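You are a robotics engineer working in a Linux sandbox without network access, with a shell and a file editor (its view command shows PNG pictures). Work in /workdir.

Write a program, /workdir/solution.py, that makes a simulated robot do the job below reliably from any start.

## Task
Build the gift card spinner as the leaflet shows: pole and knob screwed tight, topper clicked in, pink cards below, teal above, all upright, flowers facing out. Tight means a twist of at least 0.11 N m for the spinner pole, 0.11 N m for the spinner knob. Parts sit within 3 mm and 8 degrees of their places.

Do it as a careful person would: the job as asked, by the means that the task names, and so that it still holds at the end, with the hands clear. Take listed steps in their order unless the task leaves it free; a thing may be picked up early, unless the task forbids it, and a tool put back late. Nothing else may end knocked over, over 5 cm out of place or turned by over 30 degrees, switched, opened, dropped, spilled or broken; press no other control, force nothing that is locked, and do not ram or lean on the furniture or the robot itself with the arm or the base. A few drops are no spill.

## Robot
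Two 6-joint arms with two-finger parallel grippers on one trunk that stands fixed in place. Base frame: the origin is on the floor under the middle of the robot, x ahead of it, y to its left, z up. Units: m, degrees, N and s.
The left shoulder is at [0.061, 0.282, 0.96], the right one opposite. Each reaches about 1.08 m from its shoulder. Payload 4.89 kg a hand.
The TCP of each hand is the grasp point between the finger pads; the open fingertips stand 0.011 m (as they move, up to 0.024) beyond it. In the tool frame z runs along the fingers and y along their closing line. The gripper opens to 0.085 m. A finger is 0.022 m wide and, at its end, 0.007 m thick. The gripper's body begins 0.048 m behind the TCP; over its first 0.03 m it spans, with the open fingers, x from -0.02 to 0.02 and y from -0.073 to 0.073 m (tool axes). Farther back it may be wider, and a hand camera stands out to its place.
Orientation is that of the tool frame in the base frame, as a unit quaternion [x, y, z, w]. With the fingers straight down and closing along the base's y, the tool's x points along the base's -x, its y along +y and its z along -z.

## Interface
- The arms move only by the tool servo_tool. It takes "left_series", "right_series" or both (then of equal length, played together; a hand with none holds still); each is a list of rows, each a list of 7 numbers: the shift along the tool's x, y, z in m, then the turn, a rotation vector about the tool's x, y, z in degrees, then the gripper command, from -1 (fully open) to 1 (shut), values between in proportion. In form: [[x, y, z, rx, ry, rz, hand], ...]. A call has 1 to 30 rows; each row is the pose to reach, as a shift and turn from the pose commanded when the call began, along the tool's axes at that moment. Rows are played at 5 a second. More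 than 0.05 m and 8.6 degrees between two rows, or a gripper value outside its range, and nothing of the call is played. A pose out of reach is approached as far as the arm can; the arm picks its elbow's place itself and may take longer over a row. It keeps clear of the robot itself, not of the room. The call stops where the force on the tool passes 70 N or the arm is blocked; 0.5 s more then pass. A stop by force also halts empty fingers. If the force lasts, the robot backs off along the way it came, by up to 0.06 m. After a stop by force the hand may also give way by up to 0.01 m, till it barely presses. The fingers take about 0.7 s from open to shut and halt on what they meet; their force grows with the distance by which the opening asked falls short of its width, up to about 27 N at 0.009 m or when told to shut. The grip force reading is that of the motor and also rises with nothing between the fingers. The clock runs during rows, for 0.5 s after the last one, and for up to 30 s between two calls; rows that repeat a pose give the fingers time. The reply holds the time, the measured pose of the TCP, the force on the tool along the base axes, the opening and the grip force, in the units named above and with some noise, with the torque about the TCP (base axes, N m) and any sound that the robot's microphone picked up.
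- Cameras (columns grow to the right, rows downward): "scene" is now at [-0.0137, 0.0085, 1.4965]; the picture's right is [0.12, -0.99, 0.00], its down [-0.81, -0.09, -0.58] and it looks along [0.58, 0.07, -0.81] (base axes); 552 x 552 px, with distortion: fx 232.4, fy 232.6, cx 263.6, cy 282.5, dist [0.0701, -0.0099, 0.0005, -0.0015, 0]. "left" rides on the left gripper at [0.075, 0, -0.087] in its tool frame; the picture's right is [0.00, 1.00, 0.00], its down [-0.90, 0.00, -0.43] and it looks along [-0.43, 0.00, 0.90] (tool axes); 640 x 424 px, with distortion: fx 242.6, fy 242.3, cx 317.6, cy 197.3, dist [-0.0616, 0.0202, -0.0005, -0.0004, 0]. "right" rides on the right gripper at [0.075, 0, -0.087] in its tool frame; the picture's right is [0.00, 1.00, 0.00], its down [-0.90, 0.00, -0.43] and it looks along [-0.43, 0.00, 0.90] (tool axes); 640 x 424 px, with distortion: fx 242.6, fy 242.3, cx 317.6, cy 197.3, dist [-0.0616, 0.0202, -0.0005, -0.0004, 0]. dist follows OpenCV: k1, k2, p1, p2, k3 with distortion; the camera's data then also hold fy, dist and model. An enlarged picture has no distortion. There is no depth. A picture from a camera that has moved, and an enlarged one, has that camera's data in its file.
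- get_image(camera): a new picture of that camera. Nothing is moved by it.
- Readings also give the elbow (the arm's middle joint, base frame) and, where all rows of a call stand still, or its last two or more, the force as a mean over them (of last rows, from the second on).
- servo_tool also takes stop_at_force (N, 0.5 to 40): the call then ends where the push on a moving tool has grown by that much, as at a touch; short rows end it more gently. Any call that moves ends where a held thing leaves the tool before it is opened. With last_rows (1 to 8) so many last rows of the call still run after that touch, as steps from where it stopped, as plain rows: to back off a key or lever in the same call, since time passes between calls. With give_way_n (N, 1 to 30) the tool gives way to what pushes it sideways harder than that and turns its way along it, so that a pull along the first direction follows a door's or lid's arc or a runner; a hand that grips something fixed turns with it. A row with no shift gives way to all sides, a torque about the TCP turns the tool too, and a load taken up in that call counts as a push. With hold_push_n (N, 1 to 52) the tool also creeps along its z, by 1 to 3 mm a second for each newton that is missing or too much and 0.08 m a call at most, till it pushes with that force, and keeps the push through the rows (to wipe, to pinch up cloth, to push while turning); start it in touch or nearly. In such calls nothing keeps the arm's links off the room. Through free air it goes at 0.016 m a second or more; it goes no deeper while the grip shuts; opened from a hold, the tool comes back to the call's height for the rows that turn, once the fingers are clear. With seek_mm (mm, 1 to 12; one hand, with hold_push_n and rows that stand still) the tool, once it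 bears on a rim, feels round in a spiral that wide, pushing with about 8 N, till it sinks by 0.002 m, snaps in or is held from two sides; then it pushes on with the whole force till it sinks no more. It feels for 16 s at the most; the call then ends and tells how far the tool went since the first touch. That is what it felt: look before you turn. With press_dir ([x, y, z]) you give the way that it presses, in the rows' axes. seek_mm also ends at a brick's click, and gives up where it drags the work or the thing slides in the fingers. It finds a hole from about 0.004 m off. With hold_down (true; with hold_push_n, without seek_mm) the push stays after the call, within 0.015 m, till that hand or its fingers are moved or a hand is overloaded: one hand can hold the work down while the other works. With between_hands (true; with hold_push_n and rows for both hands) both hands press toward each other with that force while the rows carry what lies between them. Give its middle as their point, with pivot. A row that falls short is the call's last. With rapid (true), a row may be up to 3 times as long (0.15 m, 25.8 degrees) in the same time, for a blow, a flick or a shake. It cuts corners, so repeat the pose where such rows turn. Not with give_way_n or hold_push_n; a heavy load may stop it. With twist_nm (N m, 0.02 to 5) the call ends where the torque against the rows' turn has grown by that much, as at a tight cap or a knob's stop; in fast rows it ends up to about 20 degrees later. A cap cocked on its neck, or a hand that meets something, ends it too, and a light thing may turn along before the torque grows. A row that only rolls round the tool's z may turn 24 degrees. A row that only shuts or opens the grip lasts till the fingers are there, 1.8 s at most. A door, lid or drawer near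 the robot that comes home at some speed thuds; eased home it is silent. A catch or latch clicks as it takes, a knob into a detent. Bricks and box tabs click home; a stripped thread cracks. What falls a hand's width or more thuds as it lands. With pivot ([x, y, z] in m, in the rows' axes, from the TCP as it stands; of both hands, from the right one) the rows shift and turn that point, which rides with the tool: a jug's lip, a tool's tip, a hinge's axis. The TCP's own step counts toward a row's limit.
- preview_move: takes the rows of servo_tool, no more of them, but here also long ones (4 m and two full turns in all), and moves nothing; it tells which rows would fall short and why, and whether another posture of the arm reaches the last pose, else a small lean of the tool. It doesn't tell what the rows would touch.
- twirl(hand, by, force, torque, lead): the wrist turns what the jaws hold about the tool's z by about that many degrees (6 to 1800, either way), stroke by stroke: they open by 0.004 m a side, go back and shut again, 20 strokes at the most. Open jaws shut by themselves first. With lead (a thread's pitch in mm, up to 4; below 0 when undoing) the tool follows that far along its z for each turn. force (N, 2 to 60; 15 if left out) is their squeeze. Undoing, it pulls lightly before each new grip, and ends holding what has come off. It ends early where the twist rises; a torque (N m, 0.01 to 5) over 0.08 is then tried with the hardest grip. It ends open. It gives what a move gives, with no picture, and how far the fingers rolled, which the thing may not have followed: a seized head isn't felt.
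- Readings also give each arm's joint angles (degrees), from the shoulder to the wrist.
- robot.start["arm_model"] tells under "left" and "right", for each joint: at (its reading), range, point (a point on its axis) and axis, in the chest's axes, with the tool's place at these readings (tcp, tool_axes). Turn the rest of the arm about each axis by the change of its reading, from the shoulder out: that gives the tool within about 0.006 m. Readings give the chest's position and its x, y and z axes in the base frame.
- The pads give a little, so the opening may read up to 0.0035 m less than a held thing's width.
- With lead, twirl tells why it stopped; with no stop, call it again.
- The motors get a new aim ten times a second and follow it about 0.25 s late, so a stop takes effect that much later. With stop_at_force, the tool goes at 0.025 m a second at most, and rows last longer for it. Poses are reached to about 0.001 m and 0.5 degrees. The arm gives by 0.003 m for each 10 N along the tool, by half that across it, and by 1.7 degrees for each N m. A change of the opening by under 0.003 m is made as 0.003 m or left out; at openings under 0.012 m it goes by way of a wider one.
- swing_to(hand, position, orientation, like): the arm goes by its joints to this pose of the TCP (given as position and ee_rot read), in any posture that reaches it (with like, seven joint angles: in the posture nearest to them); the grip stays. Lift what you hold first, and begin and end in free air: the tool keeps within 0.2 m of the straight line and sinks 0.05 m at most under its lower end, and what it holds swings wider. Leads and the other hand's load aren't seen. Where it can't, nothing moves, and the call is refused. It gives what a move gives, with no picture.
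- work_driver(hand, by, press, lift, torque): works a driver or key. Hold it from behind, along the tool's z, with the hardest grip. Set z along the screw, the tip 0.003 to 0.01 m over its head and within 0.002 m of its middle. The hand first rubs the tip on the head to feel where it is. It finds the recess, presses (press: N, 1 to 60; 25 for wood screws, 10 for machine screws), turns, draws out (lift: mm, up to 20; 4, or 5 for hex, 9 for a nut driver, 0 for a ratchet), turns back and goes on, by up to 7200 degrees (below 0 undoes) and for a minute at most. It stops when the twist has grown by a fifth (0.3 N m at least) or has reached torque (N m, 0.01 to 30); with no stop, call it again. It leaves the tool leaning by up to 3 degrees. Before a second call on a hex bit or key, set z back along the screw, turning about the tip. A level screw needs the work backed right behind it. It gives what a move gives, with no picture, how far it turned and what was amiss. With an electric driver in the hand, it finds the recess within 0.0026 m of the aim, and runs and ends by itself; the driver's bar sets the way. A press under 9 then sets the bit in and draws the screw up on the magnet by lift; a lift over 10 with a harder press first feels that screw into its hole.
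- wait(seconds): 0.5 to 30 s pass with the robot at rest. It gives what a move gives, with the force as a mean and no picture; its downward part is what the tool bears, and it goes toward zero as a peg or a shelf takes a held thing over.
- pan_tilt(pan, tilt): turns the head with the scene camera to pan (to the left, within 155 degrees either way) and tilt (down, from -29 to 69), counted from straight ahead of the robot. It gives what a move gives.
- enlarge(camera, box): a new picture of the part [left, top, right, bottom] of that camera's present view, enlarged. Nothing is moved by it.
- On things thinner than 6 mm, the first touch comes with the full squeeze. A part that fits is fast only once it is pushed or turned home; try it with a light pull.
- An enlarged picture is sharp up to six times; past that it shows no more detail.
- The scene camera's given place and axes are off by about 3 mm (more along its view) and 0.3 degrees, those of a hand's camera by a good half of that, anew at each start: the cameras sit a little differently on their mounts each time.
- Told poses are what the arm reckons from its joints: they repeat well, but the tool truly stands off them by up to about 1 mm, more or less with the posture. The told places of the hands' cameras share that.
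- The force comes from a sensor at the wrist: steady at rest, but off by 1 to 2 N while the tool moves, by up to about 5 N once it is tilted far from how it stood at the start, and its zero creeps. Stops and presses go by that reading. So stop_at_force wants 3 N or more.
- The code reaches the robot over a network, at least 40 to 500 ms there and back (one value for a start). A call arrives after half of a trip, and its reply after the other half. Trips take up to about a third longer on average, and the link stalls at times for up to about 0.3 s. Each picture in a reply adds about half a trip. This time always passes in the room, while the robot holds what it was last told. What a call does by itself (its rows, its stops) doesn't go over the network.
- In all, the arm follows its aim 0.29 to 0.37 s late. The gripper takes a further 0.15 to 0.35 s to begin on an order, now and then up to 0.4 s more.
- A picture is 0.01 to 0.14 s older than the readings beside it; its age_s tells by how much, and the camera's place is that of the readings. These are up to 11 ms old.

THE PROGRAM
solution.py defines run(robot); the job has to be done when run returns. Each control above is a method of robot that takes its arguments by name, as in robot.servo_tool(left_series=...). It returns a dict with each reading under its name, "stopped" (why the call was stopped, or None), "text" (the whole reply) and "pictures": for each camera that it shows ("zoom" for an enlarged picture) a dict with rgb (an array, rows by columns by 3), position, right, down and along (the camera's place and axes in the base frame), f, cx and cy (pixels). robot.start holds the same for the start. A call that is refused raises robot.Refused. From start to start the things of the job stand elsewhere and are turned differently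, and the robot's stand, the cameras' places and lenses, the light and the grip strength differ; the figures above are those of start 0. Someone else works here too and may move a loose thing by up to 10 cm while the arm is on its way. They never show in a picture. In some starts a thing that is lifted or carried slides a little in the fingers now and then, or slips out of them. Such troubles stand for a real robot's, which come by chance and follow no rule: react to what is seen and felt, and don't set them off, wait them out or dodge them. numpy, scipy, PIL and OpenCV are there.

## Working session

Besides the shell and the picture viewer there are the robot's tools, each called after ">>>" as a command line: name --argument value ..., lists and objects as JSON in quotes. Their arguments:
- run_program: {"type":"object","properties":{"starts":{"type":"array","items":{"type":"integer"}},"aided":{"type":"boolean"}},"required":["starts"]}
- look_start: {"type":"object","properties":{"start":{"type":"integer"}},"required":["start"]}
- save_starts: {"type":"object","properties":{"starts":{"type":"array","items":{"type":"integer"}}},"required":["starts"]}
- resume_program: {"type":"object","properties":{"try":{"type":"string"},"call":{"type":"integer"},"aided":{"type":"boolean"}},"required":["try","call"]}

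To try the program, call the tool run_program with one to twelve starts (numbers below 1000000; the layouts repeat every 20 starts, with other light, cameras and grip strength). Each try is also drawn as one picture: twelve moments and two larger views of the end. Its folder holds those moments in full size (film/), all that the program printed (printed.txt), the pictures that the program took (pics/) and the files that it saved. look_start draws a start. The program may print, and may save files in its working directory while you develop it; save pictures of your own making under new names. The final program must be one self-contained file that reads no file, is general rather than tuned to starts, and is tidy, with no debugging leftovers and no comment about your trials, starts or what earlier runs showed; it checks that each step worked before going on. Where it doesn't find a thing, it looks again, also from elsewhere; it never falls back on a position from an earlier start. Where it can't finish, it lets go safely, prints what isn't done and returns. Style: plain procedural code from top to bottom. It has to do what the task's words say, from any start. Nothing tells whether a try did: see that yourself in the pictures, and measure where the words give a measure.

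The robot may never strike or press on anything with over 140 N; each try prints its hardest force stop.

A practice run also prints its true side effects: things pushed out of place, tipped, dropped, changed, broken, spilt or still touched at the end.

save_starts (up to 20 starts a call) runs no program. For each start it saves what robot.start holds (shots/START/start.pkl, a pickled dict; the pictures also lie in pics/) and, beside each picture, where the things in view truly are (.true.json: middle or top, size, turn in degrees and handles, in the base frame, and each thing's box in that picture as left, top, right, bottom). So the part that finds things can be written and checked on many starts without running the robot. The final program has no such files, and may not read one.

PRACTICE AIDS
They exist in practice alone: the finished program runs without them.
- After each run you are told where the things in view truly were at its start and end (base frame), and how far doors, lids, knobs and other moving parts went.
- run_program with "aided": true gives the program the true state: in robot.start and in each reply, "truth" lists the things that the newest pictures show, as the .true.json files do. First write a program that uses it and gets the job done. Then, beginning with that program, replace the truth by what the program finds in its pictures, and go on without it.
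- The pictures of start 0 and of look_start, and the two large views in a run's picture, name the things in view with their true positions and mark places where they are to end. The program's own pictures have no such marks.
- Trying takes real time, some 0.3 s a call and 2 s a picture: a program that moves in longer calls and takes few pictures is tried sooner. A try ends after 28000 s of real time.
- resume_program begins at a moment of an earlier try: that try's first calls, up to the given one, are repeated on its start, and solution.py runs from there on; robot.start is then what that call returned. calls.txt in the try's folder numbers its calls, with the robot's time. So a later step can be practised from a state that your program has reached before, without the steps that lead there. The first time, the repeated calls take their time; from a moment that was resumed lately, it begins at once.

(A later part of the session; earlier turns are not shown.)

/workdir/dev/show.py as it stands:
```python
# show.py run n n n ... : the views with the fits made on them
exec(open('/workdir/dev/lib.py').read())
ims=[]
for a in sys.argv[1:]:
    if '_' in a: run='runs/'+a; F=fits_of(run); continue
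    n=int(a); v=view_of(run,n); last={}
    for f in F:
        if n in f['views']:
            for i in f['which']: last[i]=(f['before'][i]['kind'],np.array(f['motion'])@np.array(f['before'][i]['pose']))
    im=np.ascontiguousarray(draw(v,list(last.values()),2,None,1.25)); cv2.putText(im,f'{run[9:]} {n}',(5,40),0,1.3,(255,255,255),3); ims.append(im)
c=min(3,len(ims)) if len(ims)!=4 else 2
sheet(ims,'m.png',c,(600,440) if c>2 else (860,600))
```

>>> run_program --starts '[69,70,71,72,73,75,77,80]' --aided true

```text
start 69: the program ran to its end; ended at 999 s after 368 calls; force stops 0; side effects: none; picture: runs/019_start69/film.png
truly, at the start (base frame, m): spinner foot middle [0.767, -0.037, 0.777], turned 39.0 degrees; bearing ring middle [0.695, 0.169, 0.746], turned -22.0 degrees; card carousel middle [0.568, 0.084, 0.757], turned 176.0 degrees; gift card pack middle [0.55, 0.248, 0.786], turned -74.0 degrees; gift card pack middle [0.639, 0.273, 0.786], turned -74.0 degrees; gift card pack middle [0.659, -0.461, 0.786], turned -97.0 degrees; gift card pack middle [0.704, -0.466, 0.786], turned -97.0 degrees; card carousel middle [0.567, -0.237, 0.757], turned -88.0 degrees; gift card pack middle [0.594, 0.261, 0.786], turned -74.0 degrees; gift card pack middle [0.683, 0.285, 0.786], turned -74.0 degrees; gift card pack middle [0.613, -0.455, 0.786], turned -97.0 degrees; gift card pack middle [0.75, -0.472, 0.786], turned -97.0 degrees; spinner pole middle [0.774, -0.175, 0.803], turned -84.0 degrees; spinner knob middle [0.747, 0.112, 0.754], turned -145.0 degrees; price topper middle [0.695, -0.29, 0.746], turned -158.0 degrees; slotted card holder middle [0.617, 0.267, 0.752], turned -74.0 degrees
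truly, at the end (base frame, m): spinner foot middle [0.729, -0.012, 0.777], turned 30.0 degrees; bearing ring middle [0.729, -0.012, 0.762], turned -62.0 degrees; card carousel middle [0.729, -0.011, 0.9], turned -163.0 degrees; gift card pack middle [0.777, 0.008, 0.81], turned 112.0 degrees; gift card pack middle [0.71, 0.037, 0.81], turned -158.0 degrees; gift card pack middle [0.681, -0.031, 0.81], turned -69.0 degrees; gift card pack middle [0.747, -0.06, 0.81], turned 20.0 degrees; card carousel middle [0.729, -0.012, 0.785], turned -69.0 degrees; gift card pack middle [0.779, 0.004, 0.925], turned 108.0 degrees; gift card pack middle [0.715, 0.038, 0.925], turned -163.0 degrees; gift card pack middle [0.68, -0.027, 0.925], turned -73.0 degrees; gift card pack middle [0.745, -0.061, 0.925], turned 17.0 degrees; spinner pole middle [0.729, -0.012, 0.866], turned -63.0 degrees; spinner knob middle [0.729, -0.012, 0.936], turned 171.0 degrees; price topper middle [0.729, -0.012, 0.968], turned 107.0 degrees; slotted card holder middle [0.682, -0.464, 0.752], turned -97.0 degrees
The spinner is built.

start 70: the program ran to its end; ended at 1504 s after 567 calls; force stops 0; side effects: none; picture: runs/019_start70/film.png
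truly, at the start (base frame, m): spinner foot middle [0.892, 0.087, 0.777], turned 86.0 degrees; bearing ring middle [0.997, 0.325, 0.746], turned -159.0 degrees; card carousel middle [0.718, 0.089, 0.757], turned 75.0 degrees; gift card pack middle [0.74, 0.304, 0.786], turned -101.0 degrees; gift card pack middle [0.831, 0.287, 0.786], turned -101.0 degrees; gift card pack middle [0.713, -0.391, 0.786], turned -112.0 degrees; gift card pack middle [0.756, -0.409, 0.786], turned -112.0 degrees; card carousel middle [0.768, -0.102, 0.757], turned 54.0 degrees; gift card pack middle [0.785, 0.295, 0.786], turned -101.0 degrees; gift card pack middle [0.876, 0.278, 0.786], turned -101.0 degrees; gift card pack middle [0.67, -0.374, 0.786], turned -112.0 degrees; gift card pack middle [0.798, -0.426, 0.786], turned -112.0 degrees; spinner pole middle [0.896, -0.088, 0.803], turned -111.0 degrees; spinner knob middle [0.67, 0.24, 0.754], turned -49.0 degrees; price topper middle [0.949, -0.169, 0.746], turned -159.0 degrees; slotted card holder middle [0.734, -0.4, 0.752], turned -112.0 degrees
truly, at the end (base frame, m): spinner foot middle [0.711, 0.043, 0.777], turned 73.0 degrees; bearing ring middle [0.711, 0.043, 0.762], turned -149.0 degrees; card carousel middle [0.711, 0.043, 0.785], turned 105.0 degrees; gift card pack middle [0.761, 0.057, 0.81], turned 105.0 degrees; gift card pack middle [0.697, 0.093, 0.81], turned -164.0 degrees; gift card pack middle [0.661, 0.03, 0.81], turned -75.0 degrees; gift card pack middle [0.725, -0.006, 0.81], turned 15.0 degrees; card carousel middle [0.711, 0.043, 0.9], turned 14.0 degrees; gift card pack middle [0.761, 0.057, 0.925], turned 104.0 degrees; gift card pack middle [0.699, 0.094, 0.925], turned -166.0 degrees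; gift card pack middle [0.66, 0.03, 0.925], turned -76.0 degrees; gift card pack middle [0.722, -0.008, 0.925], turned 14.0 degrees; spinner pole middle [0.711, 0.043, 0.867], turned -121.0 degrees; spinner knob middle [0.711, 0.043, 0.936], turned -157.0 degrees; price topper middle [0.711, 0.043, 0.968], turned -166.0 degrees
Setback: the carousel is not where it was
Setback: the right hand was stopped: stopped in row 6 (right hand): the held thing left the tool; the commanded pose is now the measured one
Setback: the right hand was stopped: stopped in row 5 (right hand): the held thing left the tool; the commanded pose is now the measured one
The spinner is built.

start 71: the program ran to its end; ended at 892 s after 354 calls; force stops 0; side effects: rack pole on the floor; picture: runs/019_start71/film.png
truly, at the start (base frame, m): spinner foot middle [0.782, 0.077, 0.777], turned -89.0 degrees; bearing ring middle [0.92, 0.379, 0.746], turned -31.0 degrees; card carousel middle [0.712, 0.241, 0.757], turned -94.0 degrees; gift card pack middle [0.637, 0.382, 0.786], turned -65.0 degrees; gift card pack middle [0.72, 0.421, 0.786], turned -65.0 degrees; gift card pack middle [0.855, -0.292, 0.786], turned -115.0 degrees; gift card pack middle [0.897, -0.311, 0.786], turned -115.0 degrees; card carousel middle [0.776, -0.113, 0.757], turned 177.0 degrees; gift card pack middle [0.679, 0.402, 0.786], turned -65.0 degrees; gift card pack middle [0.762, 0.44, 0.786], turned -65.0 degrees; gift card pack middle [0.813, -0.273, 0.786], turned -115.0 degrees; gift card pack middle [0.939, -0.33, 0.786], turned -115.0 degrees; spinner pole middle [0.917, 0.026, 0.803], turned -67.0 degrees; spinner knob middle [0.97, 0.47, 0.754], turned -131.0 degrees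; price topper middle [0.855, 0.213, 0.746], turned -159.0 degrees; sign block middle [0.88, -0.155, 0.751], turned -90.0 degrees
truly, at the end (base frame, m): spinner foot middle [0.718, 0.034, 0.777], turned -89.0 degrees; bearing ring middle [0.719, 0.034, 0.762], turned -59.0 degrees; card carousel middle [0.719, 0.035, 0.785], turned -153.0 degrees; gift card pack middle [0.637, 0.382, 0.786], turned -65.0 degrees; gift card pack middle [0.72, 0.421, 0.786], turned -65.0 degrees; gift card pack middle [0.855, -0.292, 0.786], turned -115.0 degrees; gift card pack middle [0.897, -0.311, 0.786], turned -115.0 degrees; card carousel middle [0.776, -0.113, 0.757], turned 177.0 degrees; gift card pack middle [0.679, 0.402, 0.786], turned -65.0 degrees; gift card pack middle [0.762, 0.44, 0.786], turned -65.0 degrees; gift card pack middle [0.813, -0.273, 0.786], turned -115.0 degrees; gift card pack middle [0.939, -0.33, 0.786], turned -115.0 degrees; spinner knob middle [0.97, 0.47, 0.754], turned -131.0 degrees; price topper middle [0.855, 0.213, 0.746], turned -159.0 degrees; sign block middle [0.88, -0.155, 0.751], turned -90.0 degrees; slotted card holder middle [0.876, -0.301, 0.752], turned -115.0 degrees
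Setback: the pole meets something over the table
Setback: the pole meets something over the table
Setback: the pole meets something over the table
Setback: the pole meets something over the table
Setback: the left hand was stopped: stopped in row 9 (left hand): the held thing left the tool; the commanded pose is now the measured one
Setback: the pole is not where it was
Setback: the pole is not where it was
EXC RuntimeError: dev: too many troubles

start 72: the program ran to its end; ended at 1348 s after 483 calls; force stops 0; side effects: none; picture: runs/019_start72/film.png
truly, at the start (base frame, m): spinner foot middle [0.69, -0.046, 0.777], turned 86.0 degrees; bearing ring middle [0.845, -0.012, 0.746], turned 36.0 degrees; card carousel middle [0.653, 0.13, 0.757], turned 172.0 degrees; gift card pack middle [0.784, 0.289, 0.786], turned -124.0 degrees; gift card pack middle [0.86, 0.237, 0.786], turned -124.0 degrees; gift card pack middle [0.682, -0.457, 0.786], turned -66.0 degrees; gift card pack middle [0.724, -0.438, 0.786], turned -66.0 degrees; card carousel middle [0.727, -0.276, 0.757], turned -82.0 degrees; gift card pack middle [0.822, 0.263, 0.786], turned -124.0 degrees; gift card pack middle [0.898, 0.211, 0.786], turned -124.0 degrees; gift card pack middle [0.64, -0.476, 0.786], turned -66.0 degrees; gift card pack middle [0.766, -0.419, 0.786], turned -66.0 degrees; spinner pole middle [0.941, -0.157, 0.803], turned -106.0 degrees; spinner knob middle [0.927, 0.033, 0.754], turned -128.0 degrees; price topper middle [0.868, -0.097, 0.746], turned 24.0 degrees; slotted card holder middle [0.703, -0.447, 0.752], turned -66.0 degrees
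truly, at the end (base frame, m): spinner foot middle [0.69, -0.046, 0.777], turned 86.0 degrees; bearing ring middle [0.69, -0.045, 0.762], turned 6.0 degrees; card carousel middle [0.69, -0.045, 0.9], turned 115.0 degrees; gift card pack middle [0.735, -0.02, 0.81], turned 119.0 degrees; gift card pack middle [0.715, -0.09, 0.81], turned 29.0 degrees; gift card pack middle [0.644, -0.07, 0.81], turned -61.0 degrees; gift card pack middle [0.664, 0.0, 0.81], turned -150.0 degrees; card carousel middle [0.69, -0.045, 0.785], turned -61.0 degrees; gift card pack middle [0.736, -0.022, 0.925], turned 115.0 degrees; gift card pack middle [0.642, -0.066, 0.925], turned -65.0 degrees; gift card pack middle [0.711, -0.092, 0.925], turned 24.0 degrees; gift card pack middle [0.669, 0.003, 0.925], turned -155.0 degrees; spinner pole middle [0.69, -0.046, 0.866], turned -76.0 degrees; spinner knob middle [0.69, -0.046, 0.936], turned -164.0 degrees; price topper middle [0.69, -0.046, 0.968], turned 118.0 degrees; slotted card holder middle [0.703, -0.447, 0.752], turned -66.0 degrees
Setback: the left hand was stopped: stopped in row 10 (left hand): the held thing left the tool; the commanded pose is now the measured one
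Setback: the right hand was stopped: stopped in row 16 (right hand): the held thing left the tool; the commanded pose is now the measured one
The spinner is built.

start 73: the program ran to its end; ended at 1220 s after 414 calls; force stops 0; side effects: none; picture: runs/019_start73/film.png
truly, at the start (base frame, m): spinner foot middle [0.802, 0.099, 0.777], turned 172.0 degrees; bearing ring middle [0.626, 0.079, 0.746], turned -81.0 degrees; card carousel middle [0.566, 0.193, 0.757], turned 159.0 degrees; gift card pack middle [0.674, 0.365, 0.786], turned -61.0 degrees; gift card pack middle [0.755, 0.409, 0.786], turned -61.0 degrees; gift card pack middle [0.673, -0.259, 0.786], turned -91.0 degrees; gift card pack middle [0.719, -0.259, 0.786], turned -91.0 degrees; card carousel middle [0.669, -0.113, 0.757], turned -25.0 degrees; gift card pack middle [0.714, 0.387, 0.786], turned -61.0 degrees; gift card pack middle [0.795, 0.432, 0.786], turned -61.0 degrees; gift card pack middle [0.627, -0.258, 0.786], turned -91.0 degrees; gift card pack middle [0.765, -0.26, 0.786], turned -91.0 degrees; spinner pole middle [0.883, -0.026, 0.803], turned -68.0 degrees; spinner knob middle [0.873, 0.409, 0.754], turned 161.0 degrees; price topper middle [0.678, -0.39, 0.746], turned 62.0 degrees; slotted card holder middle [0.735, 0.398, 0.752], turned -61.0 degrees
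truly, at the end (base frame, m): spinner foot middle [0.737, 0.024, 0.777], turned 136.0 degrees; bearing ring middle [0.738, 0.024, 0.762], turned -81.0 degrees; card carousel middle [0.737, 0.024, 0.785], turned 179.0 degrees; gift card pack middle [0.738, 0.076, 0.81], turned 179.0 degrees; gift card pack middle [0.788, 0.023, 0.81], turned 89.0 degrees; gift card pack middle [0.736, -0.027, 0.81], turned -1.0 degrees; gift card pack middle [0.685, 0.024, 0.81], turned -91.0 degrees; card carousel middle [0.737, 0.024, 0.9], turned -1.0 degrees; gift card pack middle [0.737, 0.076, 0.925], turned 179.0 degrees; gift card pack middle [0.685, 0.026, 0.925], turned -91.0 degrees; gift card pack middle [0.735, -0.028, 0.925], turned -1.0 degrees; gift card pack middle [0.788, 0.023, 0.925], turned 89.0 degrees; spinner pole middle [0.737, 0.024, 0.866], turned -93.0 degrees; spinner knob middle [0.737, 0.024, 0.936], turned 164.0 degrees; price topper middle [0.737, 0.024, 0.968], turned 91.0 degrees
The spinner is built.

start 75: the program ran to its end; ended at 1170 s after 430 calls; force stops 0; side effects: none; picture: runs/019_start75/film.png
truly, at the start (base frame, m): spinner foot middle [0.758, -0.071, 0.777], turned 86.0 degrees; bearing ring middle [0.553, -0.034, 0.746], turned -138.0 degrees; card carousel middle [0.674, 0.117, 0.757], turned -90.0 degrees; gift card pack middle [0.656, 0.243, 0.786], turned -72.0 degrees; gift card pack middle [0.743, 0.272, 0.786], turned -72.0 degrees; gift card pack middle [0.699, -0.445, 0.786], turned -93.0 degrees; gift card pack middle [0.744, -0.447, 0.786], turned -93.0 degrees; card carousel middle [0.575, -0.195, 0.757], turned -57.0 degrees; gift card pack middle [0.699, 0.257, 0.786], turned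 -72.0 degrees; gift card pack middle [0.787, 0.286, 0.786], turned -72.0 degrees; gift card pack middle [0.653, -0.442, 0.786], turned -93.0 degrees; gift card pack middle [0.79, -0.449, 0.786], turned -93.0 degrees; spinner pole middle [0.797, -0.237, 0.803], turned -83.0 degrees; spinner knob middle [0.635, -0.026, 0.754], turned 139.0 degrees; price topper middle [0.646, -0.324, 0.746], turned -87.0 degrees; sign block middle [0.78, -0.305, 0.751], turned -90.0 degrees
truly, at the end (base frame, m): spinner foot middle [0.718, -0.031, 0.777], turned 80.0 degrees; bearing ring middle [0.719, -0.03, 0.762], turned -88.0 degrees; card carousel middle [0.719, -0.031, 0.9], turned -69.0 degrees; gift card pack middle [0.765, -0.008, 0.81], turned 115.0 degrees; gift card pack middle [0.697, 0.017, 0.81], turned -155.0 degrees; gift card pack middle [0.671, -0.051, 0.81], turned -65.0 degrees; gift card pack middle [0.739, -0.078, 0.81], turned 24.0 degrees; card carousel middle [0.718, -0.03, 0.785], turned -65.0 degrees; gift card pack middle [0.767, -0.011, 0.925], turned 111.0 degrees; gift card pack middle [0.701, 0.018, 0.925], turned -160.0 degrees; gift card pack middle [0.67, -0.049, 0.925], turned -69.0 degrees; gift card pack middle [0.737, -0.079, 0.925], turned 20.0 degrees; spinner pole middle [0.718, -0.031, 0.866], turned -58.0 degrees; spinner knob middle [0.718, -0.031, 0.936], turned 175.0 degrees; price topper middle [0.718, -0.031, 0.968], turned -160.0 degrees
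Setback: the ring is not where it was
The spinner is built.

start 77: the program ran to its end; ended at 922 s after 398 calls; force stops 0; side effects: none; picture: runs/019_start77/film.png
truly, at the start (base frame, m): spinner foot middle [0.767, 0.015, 0.777], turned -15.0 degrees; bearing ring middle [0.746, -0.153, 0.746], turned -138.0 degrees; card carousel middle [0.571, 0.178, 0.757], turned 4.0 degrees; gift card pack middle [0.687, 0.334, 0.786], turned -85.0 degrees; gift card pack middle [0.778, 0.342, 0.786], turned -85.0 degrees; gift card pack middle [0.603, -0.359, 0.786], turned -89.0 degrees; gift card pack middle [0.649, -0.358, 0.786], turned -89.0 degrees; card carousel middle [0.591, -0.105, 0.757], turned -176.0 degrees; gift card pack middle [0.733, 0.338, 0.786], turned -85.0 degrees; gift card pack middle [0.824, 0.346, 0.786], turned -85.0 degrees; gift card pack middle [0.557, -0.36, 0.786], turned -89.0 degrees; gift card pack middle [0.695, -0.358, 0.786], turned -89.0 degrees; spinner pole middle [0.65, -0.239, 0.803], turned -53.0 degrees; spinner knob middle [0.59, 0.348, 0.754], turned 68.0 degrees; price topper middle [0.565, -0.455, 0.746], turned -90.0 degrees; slotted card holder middle [0.756, 0.34, 0.752], turned -85.0 degrees
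truly, at the end (base frame, m): spinner foot middle [0.738, -0.003, 0.777], turned -15.0 degrees; bearing ring middle [0.738, -0.003, 0.762], turned -108.0 degrees; card carousel middle [0.571, 0.178, 0.757], turned 4.0 degrees; gift card pack middle [0.687, 0.334, 0.786], turned -85.0 degrees; gift card pack middle [0.778, 0.342, 0.786], turned -85.0 degrees; gift card pack middle [0.603, -0.359, 0.786], turned -89.0 degrees; gift card pack middle [0.649, -0.358, 0.786], turned -89.0 degrees; card carousel middle [0.738, -0.003, 0.785], turned -150.0 degrees; gift card pack middle [0.733, 0.338, 0.786], turned -85.0 degrees; gift card pack middle [0.824, 0.346, 0.786], turned -85.0 degrees; gift card pack middle [0.557, -0.36, 0.786], turned -89.0 degrees; gift card pack middle [0.695, -0.358, 0.786], turned -89.0 degrees; spinner pole middle [0.65, -0.239, 0.803], turned -53.0 degrees; spinner knob middle [0.59, 0.348, 0.754], turned 68.0 degrees; price topper middle [0.565, -0.455, 0.746], turned -90.0 degrees; display stands sign middle [1.08, -0.47, 0.776], turned -106.0 degrees
Setback: the pole is not where it was
Setback: the pole is not where it was
Setback: the pole is not where it was
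Setback: the pole is not where it was
Setback: the pole is not where it was
Setback: the pole is not where it was
Setback: the pole is not where it was
EXC RuntimeError: dev: too many troubles

start 80: the program ran to its end; ended at 2005 s after 740 calls; force stops 0; side effects: rack sign on the floor; picture: runs/019_start80/film.png
truly, at the start (base frame, m): spinner foot middle [0.876, 0.076, 0.777], turned -104.0 degrees; bearing ring middle [0.597, 0.159, 0.746], turned -2.0 degrees; card carousel middle [0.733, 0.273, 0.757], turned -75.0 degrees; gift card pack middle [0.652, 0.414, 0.786], turned -88.0 degrees; gift card pack middle [0.744, 0.418, 0.786], turned -88.0 degrees; gift card pack middle [0.745, -0.321, 0.786], turned -70.0 degrees; gift card pack middle [0.789, -0.305, 0.786], turned -70.0 degrees; card carousel middle [0.726, -0.115, 0.757], turned 60.0 degrees; gift card pack middle [0.698, 0.416, 0.786], turned -88.0 degrees; gift card pack middle [0.79, 0.42, 0.786], turned -88.0 degrees; gift card pack middle [0.702, -0.337, 0.786], turned -70.0 degrees; gift card pack middle [0.832, -0.289, 0.786], turned -70.0 degrees; spinner pole middle [0.844, -0.097, 0.803], turned -129.0 degrees; spinner knob middle [0.714, 0.157, 0.754], turned -74.0 degrees; price topper middle [0.974, -0.074, 0.746], turned 99.0 degrees; slotted card holder middle [0.721, 0.417, 0.752], turned -88.0 degrees
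truly, at the end (base frame, m): spinner foot middle [0.693, 0.035, 0.777], turned -109.0 degrees; bearing ring middle [0.693, 0.035, 0.762], turned -37.0 degrees; card carousel middle [0.693, 0.035, 0.785], turned -156.0 degrees; gift card pack middle [0.741, 0.056, 0.81], turned 114.0 degrees; gift card pack middle [0.646, 0.014, 0.81], turned -66.0 degrees; gift card pack middle [0.715, -0.012, 0.81], turned 23.0 degrees; gift card pack middle [0.673, 0.083, 0.81], turned -156.0 degrees; card carousel middle [0.693, 0.035, 0.9], turned 20.0 degrees; gift card pack middle [0.743, 0.053, 0.925], turned 109.0 degrees; gift card pack middle [0.677, 0.084, 0.925], turned -160.0 degrees; gift card pack middle [0.645, 0.019, 0.925], turned -70.0 degrees; gift card pack middle [0.712, -0.014, 0.925], turned 20.0 degrees; spinner pole middle [0.693, 0.035, 0.866], turned -106.0 degrees; spinner knob middle [0.693, 0.035, 0.936], turned 113.0 degrees; sign block middle [0.88, -0.155, 0.751], turned -90.0 degrees; leaflet middle [1.138, 0.134, 0.873], turned -92.0 degrees
Setback: the right hand was stopped: stopped in row 18 (right hand): the held thing left the tool; the commanded pose is now the measured one
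Setback: the topper is not seen on the spinner
Setback: not to be found: topper
Setback: the topper is not where it was
Setback: the left hand finds no free way
Setback: the topper is not where it was
Setback: no hand gets at the topper
EXC RuntimeError: dev: too many troubles
```

```bash
cd /workdir; grep -E "TROUBLE|CARRY|search pole" runs/019_start77/log.txt | cut -c1-200 | head -12; grep -A3 "CARRY pole" runs/019_start77/log.txt | cut -c1-200 | head -8;  echo; grep -E "TROUBLE|CARRY" runs/019_start71/log.txt | cut -c1-200 | head -14; grep -A22 -m1 "CARRY pole" runs/019_start71/log.txt | cut -c1-200
```

```text
[36 66s]   search pole v14-36 [([0.571, -0.348, 0.804], 0.28, '135'), ([0.636, -0.389, 0.804], 0.28, '151')]
[36 66s] CARRY foot loose left (0.7651 0.0147 0.8002 y-30.0 p10.0) -> table (0.7361 -0.0019 0.8002 y-30.0 p10.0) cost 1.7
[53 123s] CARRY ring loose right (0.7453 -0.1558 0.7670 y0.0 p0.0) -> SPINNER (0.7380 -0.0030 0.7830 y30.0 p0.0) cost 4.5
[74 164s] CARRY carousel loose right (0.5909 -0.1070 0.7789 y3.9 p0.0) -> SPINNER (0.7382 -0.0031 0.8069 y30.0 p0.0) cost 2.2
[94 202s] TROUBLE next_step the pole is not where it was
[123 256s]   search pole v101-123 [([1.079, -0.408, 0.804], 0.28, '461'), ([0.573, -0.395, 0.804], 0.25, '174')]
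[133 286s]   search pole v101-133 [([1.079, -0.408, 0.804], 0.28, '461'), ([0.856, -0.68, 0.752], 0.28, '490')]
[133 286s] CARRY pole loose right (1.0729 -0.4083 0.8243 y0.0 p30.0) -> table (0.6601 -0.2190 0.8243 y0.0 p30.0) cost 5.8
[138 306s] TROUBLE next_step the pole is not where it was
[167 363s]   search pole v145-167 [([0.773, 0.311, 0.804], 0.27, '564'), ([0.539, -0.349, 0.804], 0.26, '156')]
[177 393s]   search pole v145-177 [([0.56, -0.318, 0.804], 0.3, '120'), ([0.629, -0.236, 0.804], 0.25, '21')]
[177 393s] CARRY pole loose right (0.5604 -0.3183 0.8259 y60.0 p0.0) -> SPINNER (0.7387 -0.0055 0.8889 y30.0 p0.0) cost 4.0
[133 286s] CARRY pole loose right (1.0729 -0.4083 0.8243 y0.0 p30.0) -> table (0.6601 -0.2190 0.8243 y0.0 p30.0) cost 5.8
[138 306s]   fit loose pole v138 (1.0871 -0.4045 0.7400 x0.0 t0.0/0) d [8.2 3.8 0.0] 0.0deg mark 0.21 true[-437.1 165.5 -0.5] t0
[138 306s] TROUBLE next_step the pole is not where it was
[167 363s]   search foot v145-167 [([0.738, -0.006, 0.78], 0.44, '4'), ([0.676, -0.04, 0.78], 0.2, '72')]
--
[177 393s] CARRY pole loose right (0.5604 -0.3183 0.8259 y60.0 p0.0) -> SPINNER (0.7387 -0.0055 0.8889 y30.0 p0.0) cost 4.0
[182 412s]   fit loose pole v182 (0.5525 -0.3304 0.7400 x0.0 t0.0/0) d [-7.9 -12.1 0.0] 0.0deg mark 0.17! true[97.5 91.4 -0.5] t0
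[182 412s] TROUBLE next_step the pole is not where it was

[36 81s] CARRY foot loose left (0.7831 0.0760 0.8004 y-30.0 p0.0) -> table (0.7200 0.0330 0.8004 y-30.0 p0.0) cost 1.6
[53 142s] CARRY ring loose left (0.9194 0.3788 0.7670 y0.0 p0.0) -> SPINNER (0.7200 0.0330 0.7830 y-30.0 p0.0) cost 4.9
[71 179s] CARRY carousel loose left (0.7130 0.2410 0.7789 y-4.1 p0.0) -> SPINNER (0.7191 0.0334 0.8069 y-60.0 p0.0) cost 2.1
[89 218s] CARRY pole loose left (0.9158 0.0292 0.8251 y-30.0 p20.0) -> table (0.7249 0.2040 0.8251 y-0.0 p20.0) cost 4.2
[102 250s] TROUBLE next_step the pole meets something over the table
[128 305s] CARRY pole held left (0.7244 0.2041 0.8548 y0.1 p19.8) -> table (0.7250 0.2043 0.8254 y-0.3 p19.7) cost 2.6
[134 326s] TROUBLE next_step the pole meets something over the table
[160 382s] CARRY pole held left (0.7253 0.2051 0.8559 y-0.2 p19.8) -> table (0.7238 0.2041 0.8250 y-0.1 p19.7) cost 2.6
[166 405s] TROUBLE next_step the pole meets something over the table
[192 461s] CARRY pole held left (0.7232 0.2032 0.8552 y-0.1 p20.0) -> table (0.7236 0.2041 0.8249 y-0.2 p19.7) cost 2.6
[200 485s] TROUBLE next_step the pole meets something over the table
[226 542s] CARRY pole held left (0.7219 0.2040 0.8612 y0.1 p19.8) -> table (0.7217 0.2040 0.8306 y-0.1 p19.7) cost 2.6
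[228 553s] TROUBLE next_step the left hand was stopped: stopped in row 9 (left hand): the held thing left the tool; the commanded pose is now the measured one
[264 640s] CARRY pole loose right (0.8223 -0.3112 0.8259 y-30.0 p0.0) -> SPINNER (0.7187 0.0334 0.8889 y30.0 p0.0) cost 5.3
[89 218s] CARRY pole loose left (0.9158 0.0292 0.8251 y-30.0 p20.0) -> table (0.7249 0.2040 0.8251 y-0.0 p20.0) cost 4.2
[92 226s]   fit loose pole v92 (0.9183 0.0247 0.7400 x0.0 t0.0/0) d [-1.0 -2.5 0.0] 0.0deg mark 0.48 true[-1.3 1.3 -0.5] t0
[95 236s]   play {'stop_at_force': 5} off [0.1 -0.1 0.1] F [-0.5, 0.7, 1.4] M [-0.05, 0.0, -0.03]
[96 236s]   fit loose pole v96 (0.9182 0.0245 0.7400 x0.0 t0.0/0) d [-0.1 -0.1 0.0] 0.0deg mark 0.46 true[-1.2 1.5 -0.5] t0
[97 238s]   grip 0.0248 39.9 F [-0.3, 0.5, 1.3]
[100 245s]   fit held pole v100 (0.7285 0.2049 0.7694 x30.4 t0.7/-94) d [-0.2 1.0 -0.0] 0.9deg mark 0.35 true[-1.4 0.9 -12.9] t0
[100 245s]   fit held pole v100 (0.7366 0.2039 0.7631 x30.1 t0.2/109) d [-5.7 0.0 8.6] 0.0deg mark 0.36 true[-9.6 0.9 -6.6] t0
[100 245s]   fit held pole v100 (0.7366 0.2039 0.7631 x30.1 t0.1/128) d [0.0 0.1 -0.0] 0.1deg mark 0.36 true[-9.6 1.0 -6.6] t0
[100 245s]   fit held pole v100 (0.7212 0.2039 0.7668 x30.4 t9.4/1) d [7.5 -0.0 -0.1] 9.5deg mark 0.37 true[-4.6 1.0 -9.5] t0
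[100 245s]   fit held pole v100 (0.7212 0.2039 0.7668 x30.4 t9.4/1) d [0.0 0.0 -0.0] 0.1deg mark 0.38 true[-4.6 1.0 -9.5] t0
[102 250s]    reply servo_tool ['stopped in row 8 (left hand): TOUCH'] 
[102 250s]   play {'stop_at_force': 4} off [-0.7 -0.1 16.8] F [-0.4, 0.1, 2.8] M [-0.01, -0.02, -0.01]
[102 250s] TROUBLE next_step the pole meets something over the table
[128 305s]   search foot v106-128 [([0.72, 0.034, 0.78], 0.45, '4'), ([0.689, 0.109, 0.78], 0.22, '80')]
[128 305s]   fit built carousel v115 (0.7200 0.0337 0.7680 x-62.8 t0.0/0) d [0.0 -0.0 0.0] 0.2deg mark 0.48 true[-1.0 1.3 0.0] t0
[128 305s]   fit built foot+2 v115 (0.7191 0.0345 0.7400 x0.0 t0.0/0) d [-1.0 0.8 0.0] 0.0deg mark 0.50 true[-1.1 -0.5 -3.0] t0
[128 305s]   fit loose carousel v128 (0.7748 -0.1131 0.7400 x-3.1 t0.0/0) d [-0.6 -0.3 0.0] 0.0deg mark 0.59! true[1.2 0.1 0.0] t0
[128 305s]   fit loose pink v123 (0.8971 -0.3105 0.7480 x155.8 t0.0/0) d [0.3 -0.4 0.0] 1.0deg mark 0.71! true[0.0 -0.6 -0.1] t0
[128 305s]   fit loose pink v123 (0.8554 -0.2910 0.7480 x154.9 t0.0/0) d [0.1 0.2 0.0] 1.0deg mark 0.75! true[-0.3 -1.1 -0.1] t0
[128 305s]   fit loose pink v110 (0.6378 0.3838 0.7480 x-155.5 t0.0/0) d [0.4 2.1 0.0] 1.1deg mark 0.68! true[-0.7 -1.7 -0.1] t0
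[128 305s]   fit loose pink v110 (0.7206 0.4202 0.7480 x-154.2 t0.0/0) d [-1.5 -0.1 0.0] 0.7deg mark 0.61! true[-0.4 0.9 -0.1] t0
[128 305s]   fit loose teal v126 (0.9386 -0.3295 0.7480 x154.7 t0.0/0) d [-0.3 -0.8 0.0] 0.7deg mark 0.69! true[0.6 -0.6 -0.1] t0
[128 305s]   fit loose teal v110 (0.6789 0.4005 0.7480 x-154.8 t0.0/0) d [-1.5 -0.5 0.0] 0.3deg mark 0.67! true[0.2 1.6 -0.1] t0
```

```bash
cd /workdir; grep -A45 -m1 "CARRY topper" runs/019_start80/log.txt | cut -c1-200 | grep -v "carousel+"
```

```text
[399 1137s] CARRY topper loose right (0.9851 -0.0714 0.7637 y9.5 p20.0) -> table (0.7571 -0.1528 0.7637 y-30.0 p20.0) cost 13.7
[403 1151s]   fit loose topper v403 (0.9484 -0.0777 0.7485 x-170.7 t96.0/9) d [1.9 0.1 0.0] 0.2deg mark 0.66 true[-1.6 -0.7 0.4] t96
[405 1156s]   play {'stop_at_force': 5} off [0.1 -0.2 0.3] F [0.7, 0.1, -0.2] M [-0.03, 0.1, -0.03]
[406 1156s]   fit loose topper v406 (0.9482 -0.0778 0.7485 x-170.6 t96.0/9) d [-0.2 -0.1 0.0] 0.1deg mark 0.64 true[-1.4 -0.6 0.4] t96
[407 1158s]   grip 0.0560 32.6 F [0.5, 0.4, 0.2]
[410 1164s]   fit held topper v410 (0.7230 -0.1323 0.7802 x146.6 t96.1/-30) d [-0.2 0.0 0.0] 0.7deg mark 0.63 true[-0.9 -0.1 -0.2] t96
[410 1164s]   fit held topper v410 (0.7237 -0.1327 0.7796 x147.7 t96.1/-30) d [-0.8 0.0 0.8] 0.5deg mark 0.62 true[-1.6 0.5 0.4] t96
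[410 1164s]   fit held topper v410 (0.7236 -0.1329 0.7796 x145.9 t96.1/-30) d [0.0 -0.2 0.0] 0.5deg mark 0.62 true[-1.6 0.5 0.4] t96
[410 1164s]   fit held topper v410 (0.7233 -0.1325 0.7803 x147.2 t96.6/-30) d [-0.6 -0.0 0.0] 0.7deg mark 0.63 true[-1.1 0.3 -0.1] t96
[410 1164s]   fit held topper v410 (0.7233 -0.1325 0.7803 x146.3 t96.6/-30) d [0.0 0.0 0.0] 0.3deg mark 0.64 true[-1.2 0.1 -0.1] t96
[412 1169s]    reply servo_tool ['stopped in row 13 (right hand): TOUCH'] 
[412 1169s]   play {'stop_at_force': 4} off [0.3 0.0 4.3] F [1.1, -0.4, 0.5] M [0.04, 0.1, -0.03]
[414 1173s] CARRY topper loose right (0.7636 -0.1566 0.7636 y-30.0 p-40.0) -> SPINNER (0.6745 0.0286 0.9848 y19.3 p56.0) cost 10.4
[417 1178s]   fit loose topper v417 (0.7233 -0.1331 0.7485 x149.4 t96.0/-31) d [0.1 0.2 0.0] 0.6deg mark 0.77 true[-1.0 0.1 0.4] t96
[419 1183s]   play {'stop_at_force': 5} off [0.2 0.7 -0.0] F [-0.9, -1.0, 0.2] M [0.12, -0.11, -0.1]
[420 1183s]   fit loose topper v420 (0.7234 -0.1330 0.7485 x149.3 t96.0/-31) d [0.1 0.1 0.0] 0.0deg mark 0.76 true[-1.1 0.0 0.4] t96
[421 1185s]   grip 0.0560 32.5 F [-1.1, -1.2, 0.6]
[425 1197s]   fit held topper v425 (0.6937 0.0347 0.9661 x16.6 t0.8/-52) d [0.4 0.4 -0.0] 2.8deg mark 0.48 true[2.1 0.6 0.2] t5
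[425 1197s]   fit held topper v425 (0.6958 0.0351 0.9662 x18.4 t0.4/-25) d [-0.8 0.0 1.8] 0.9deg mark 0.50 true[0.0 0.0 0.1] t5
[425 1197s]   fit held topper v425 (0.6957 0.0354 0.9662 x20.3 t0.5/-42) d [0.0 0.3 -0.0] 1.8deg mark 0.50 true[0.1 -0.2 0.1] t5
[425 1197s]   fit held topper v425 (0.6987 0.0360 0.9663 x18.9 t3.8/-157) d [-2.7 -0.0 4.2] 4.0deg mark 0.50 true[-1.0 -0.3 0.0] t5
[425 1197s]   fit held topper v425 (0.6986 0.0362 0.9663 x19.2 t3.8/-155) d [-0.0 0.2 -0.0] 0.4deg mark 0.50 true[-1.0 -0.5 0.0] t5
[426 1197s]   fit built foot+13 v426 (0.6933 0.0355 0.7405 x0.0 t0.0/0) d [0.0 0.3 0.5] 0.0deg mark 0.53 true[-0.3 -0.5 -3.5] t0
[426 1197s]   fit built foot+13 v426 (0.6933 0.0355 0.7405 x0.0 t0.0/0) d [0.0 0.0 -0.0] 0.0deg mark 0.54 true[-0.3 -0.5 -3.5] t0
[428 1203s]    reply servo_tool ['stopped in row 7 (right hand): TOUCH'] 
[428 1203s]   play {'stop_at_force': 4} off [-0.3 0.0 12.7] F [0.5, -0.3, 1.3] M [0.03, 0.11, 0.0]
[429 1204s]    reply servo_tool ['stopped in row 4 (right hand): TOUCH'] 
[429 1204s]   play {'stop_at_force': 8} off [0.0 -0.1 12.8] F [0.2, -0.1, 1.8] M [0.03, 0.03, -0.06]
[430 1222s]    reply servo_tool ['the right tool went since the first touch: [-0.0007, -0.0001, -0.0007]'] 
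[430 1222s]   play {'hold_push_n': 8, 'seek_mm': 1.5} off [-0.4 0.0 -0.9] F [1.0, 1.0, 7.7] M [0.09, -0.14, -0.09]
[431 1223s]    reply servo_tool ['stopped in row 4 (right hand): TOUCH'] 
[431 1223s]   play {'stop_at_force': 8} off [-0.2 -0.2 11.9] F [0.3, 0.3, 2.3] M [0.0, -0.03, -0.11]
[432 1241s]    reply servo_tool ['the right tool went since the first touch: [-0.0004, -0.0004, -0.0006]'] 
[432 1241s]   play {'hold_push_n': 8, 'seek_mm': 1.5} off [-0.3 -0.5 -0.6] F [0.6, -1.1, 6.3] M [0.12, -0.15, -0.01]
[433 1242s]    reply servo_tool ['stopped in row 4 (right hand): TOUCH'] 
[433 1242s]   play {'stop_at_force': 8} off [-0.8 0.6 11.4] F [-0.4, 0.5, 2.2] M [0.07, 0.05, -0.02]
[434 1259s]    reply servo_tool ['the right tool went since the first touch: [-0.0017, -0.0007, -0.0014]'] 
[434 1259s]   play {'hold_push_n': 8, 'seek_mm': 3} off [-1.6 -0.8 -1.7] F [0.1, 2.0, 7.0] M [0.23, -0.13, 0.08]
[435 1261s]    reply servo_tool ['stopped in row 4 (right hand): TOUCH'] 
[435 1261s]   play {'stop_at_force': 8} off [0.1 -0.7 9.5] F [-0.3, -0.9, 1.1] M [0.06, 0.08, 0.01]
[436 1278s]    reply servo_tool ['the right tool went since the first touch: [0.0003, 0.0003, -0.0036]'] 
[436 1278s]   play {'hold_push_n': 8, 'seek_mm': 3} off [0.6 0.3 -3.6] F [-2.7, -3.2, 7.9] M [0.07, -0.11, -0.05]
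[437 1280s]    reply servo_tool ['stopped in row 3 (right hand): TOUCH'] 
[437 1280s]   play {'stop_at_force': 4} off [-0.7 1.0 5.4] F [0.5, -0.4, 0.9] M [0.06, 0.08, 0.02]
[438 1280s]   fit held topper v438 (0.6904 0.0370 0.9473 x25.6 t0.7/-135) d [-0.8 0.4 -0.0] 4.2deg mark 0.27 true[4.8 1.2 4.0] t24
```

```bash
cd /workdir; export OMP_NUM_THREADS=1 OPENBLAS_NUM_THREADS=1; awk -F'[][ ]' '$2>=438 && $2<=446' runs/019_start80/log.txt | cut -c1-200 | grep -v "carousel+"; python3 dev/show.py 019_start80 425 438 019_start71 96 100 131 019_start77 14
```

```text
[438 1280s]   fit held topper v438 (0.6904 0.0370 0.9473 x25.6 t0.7/-135) d [-0.8 0.4 -0.0] 4.2deg mark 0.27 true[4.8 1.2 4.0] t24
[438 1280s]   fit held topper v438 (0.6893 0.0361 0.9506 x23.5 t0.7/-131) d [-2.8 -0.0 -3.0] 2.1deg mark 0.38 true[6.0 2.2 0.7] t24
[438 1280s]   fit held topper v438 (0.6893 0.0361 0.9506 x24.5 t0.7/-151) d [0.0 -0.0 0.0] 1.0deg mark 0.39 true[6.0 2.1 0.7] t24
[438 1280s]   fit held topper v438 (0.7044 0.0425 0.9542 x21.1 t24.1/-157) d [-14.8 -0.3 8.8] 23.5deg mark 0.48 true[1.0 -0.1 -0.5] t24
[438 1280s]   fit held topper v438 (0.7045 0.0424 0.9542 x21.4 t24.1/-157) d [-0.0 -0.1 0.0] 0.3deg mark 0.48 true[1.0 0.0 -0.5] t24
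[439 1282s]    reply servo_tool ['heard: thud'] 
[440 1284s]    reply servo_tool ['heard: thud, thud, thud'] 
[441 1284s]   fit built foot+13 v441 (0.6945 0.0359 0.7402 x0.0 t0.0/0) d [1.2 0.3 0.2] 0.0deg mark 0.58 true[-1.5 -0.9 -3.2] t0
[441 1284s]   fit built foot+13 v441 (0.6945 0.0358 0.7402 x0.0 t0.0/0) d [-0.0 -0.0 0.0] 0.0deg mark 0.59 true[-1.5 -0.8 -3.2] t0
[442 1284s]   fit loose topper v442 (0.6974 0.0365 0.9397 x9.8 t0.0/0) d [2.9 0.7 -0.3] 11.6deg mark 0.22! true[-1187.4 -251.5 -961.4] t96
[442 1284s]   fit loose topper v442 (0.6945 0.0358 0.9398 x21.3 t0.0/0) d [0.0 0.0 -0.2] 0.0deg mark 0.20! true[-1184.5 -250.8 -961.5] t96
[442 1284s]   fit loose topper v442 (0.6945 0.0358 0.9246 x21.3 t0.0/0) d [0.0 0.0 -15.4] 0.0deg mark 0.32 true[-1184.5 -250.8 -946.3] t96
[445 1294s]   play {'stop_at_force': 5} off [-0.4 0.4 0.4] F [0.1, -0.3, 0.1] M [0.04, 0.02, 0.02]
[446 1298s]   play {'hold_push_n': 35} off [0.0 0.2 -18.6] F [-2.7, -2.5, 33.4] M [-0.13, 0.32, 0.01]Traceback (most recent call last):
  File "/workdir/dev/show.py", line 6, in <module>
    n=int(a); v=view_of(run,n); last={}
                ~~~~~~~^^^^^^^
  File "<string>", line 46, in view_of
FileNotFoundError: [Errno 2] No such file or directory: 'runs/019_start71/v131.json'
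```

View /workdir/m.png

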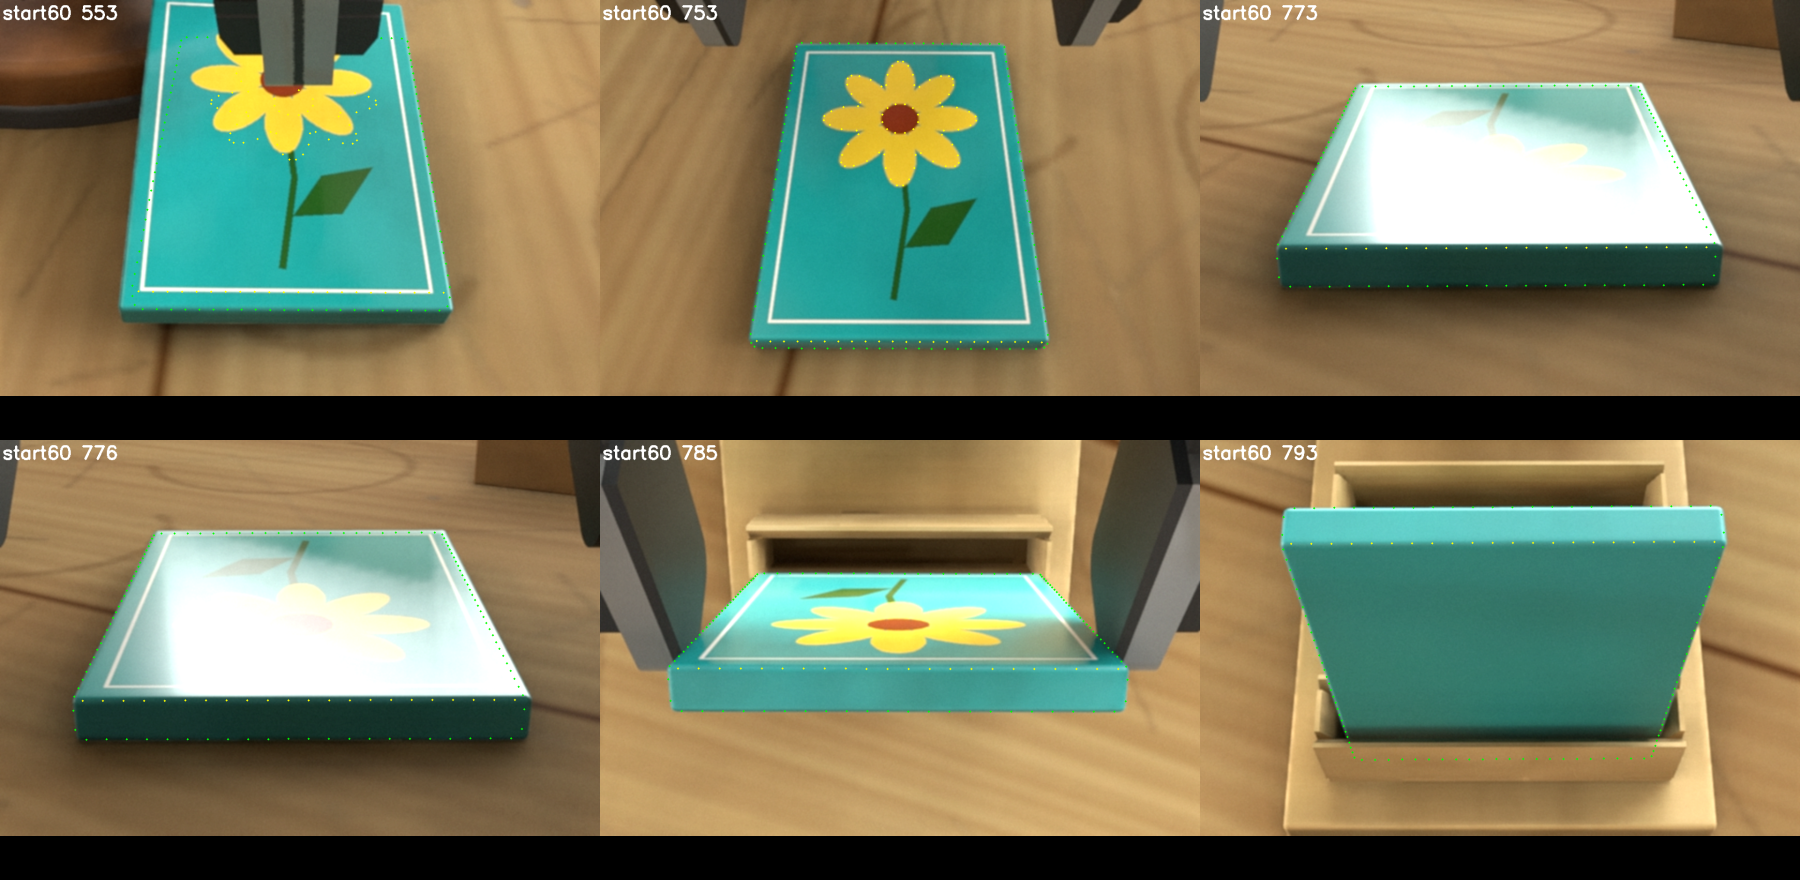

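```bash
cd /workdir; export OMP_NUM_THREADS=1 OPENBLAS_NUM_THREADS=1; awk -F'[][ ]' '$2>=129 && $2<=134' runs/019_start71/log.txt | cut -c1-200; python3 dev/show.py 019_start80 425 438 442 019_start71 96 100 132
```

```text
[132 321s]   fit held pole v132 (0.7306 0.2049 0.7709 x29.9 t0.1/127) d [-1.2 -0.4 0.0] 0.4deg mark 0.34 true[-2.5 0.0 -14.4] t1
[132 321s]   fit held pole v132 (0.7302 0.2052 0.7690 x30.1 t0.3/-102) d [-0.3 -0.0 1.6] 0.0deg mark 0.34 true[-2.1 0.1 -12.5] t1
[132 321s]   fit held pole v132 (0.7302 0.2049 0.7691 x29.9 t0.1/123) d [-0.1 -0.4 0.0] 0.4deg mark 0.37 true[-2.2 0.0 -12.6] t1
[132 321s]   fit held pole v132 (0.7303 0.2052 0.7641 x30.1 t5.8/-3) d [1.3 -0.0 6.2] 5.9deg mark 0.36 true[-8.7 0.2 -7.3] t1
[132 321s]   fit held pole v132 (0.7301 0.2047 0.7641 x29.8 t5.8/3) d [0.2 -0.4 0.0] 0.7deg mark 0.38 true[-8.5 -0.1 -7.2] t1
[134 326s]    reply servo_tool ['stopped in row 8 (left hand): TOUCH'] 
[134 326s]   play {'stop_at_force': 4} off [0.3 -0.1 18.3] F [-0.7, 0.3, 2.2] M [-0.03, -0.03, -0.01]
[134 326s] TROUBLE next_step the pole meets something over the table
```

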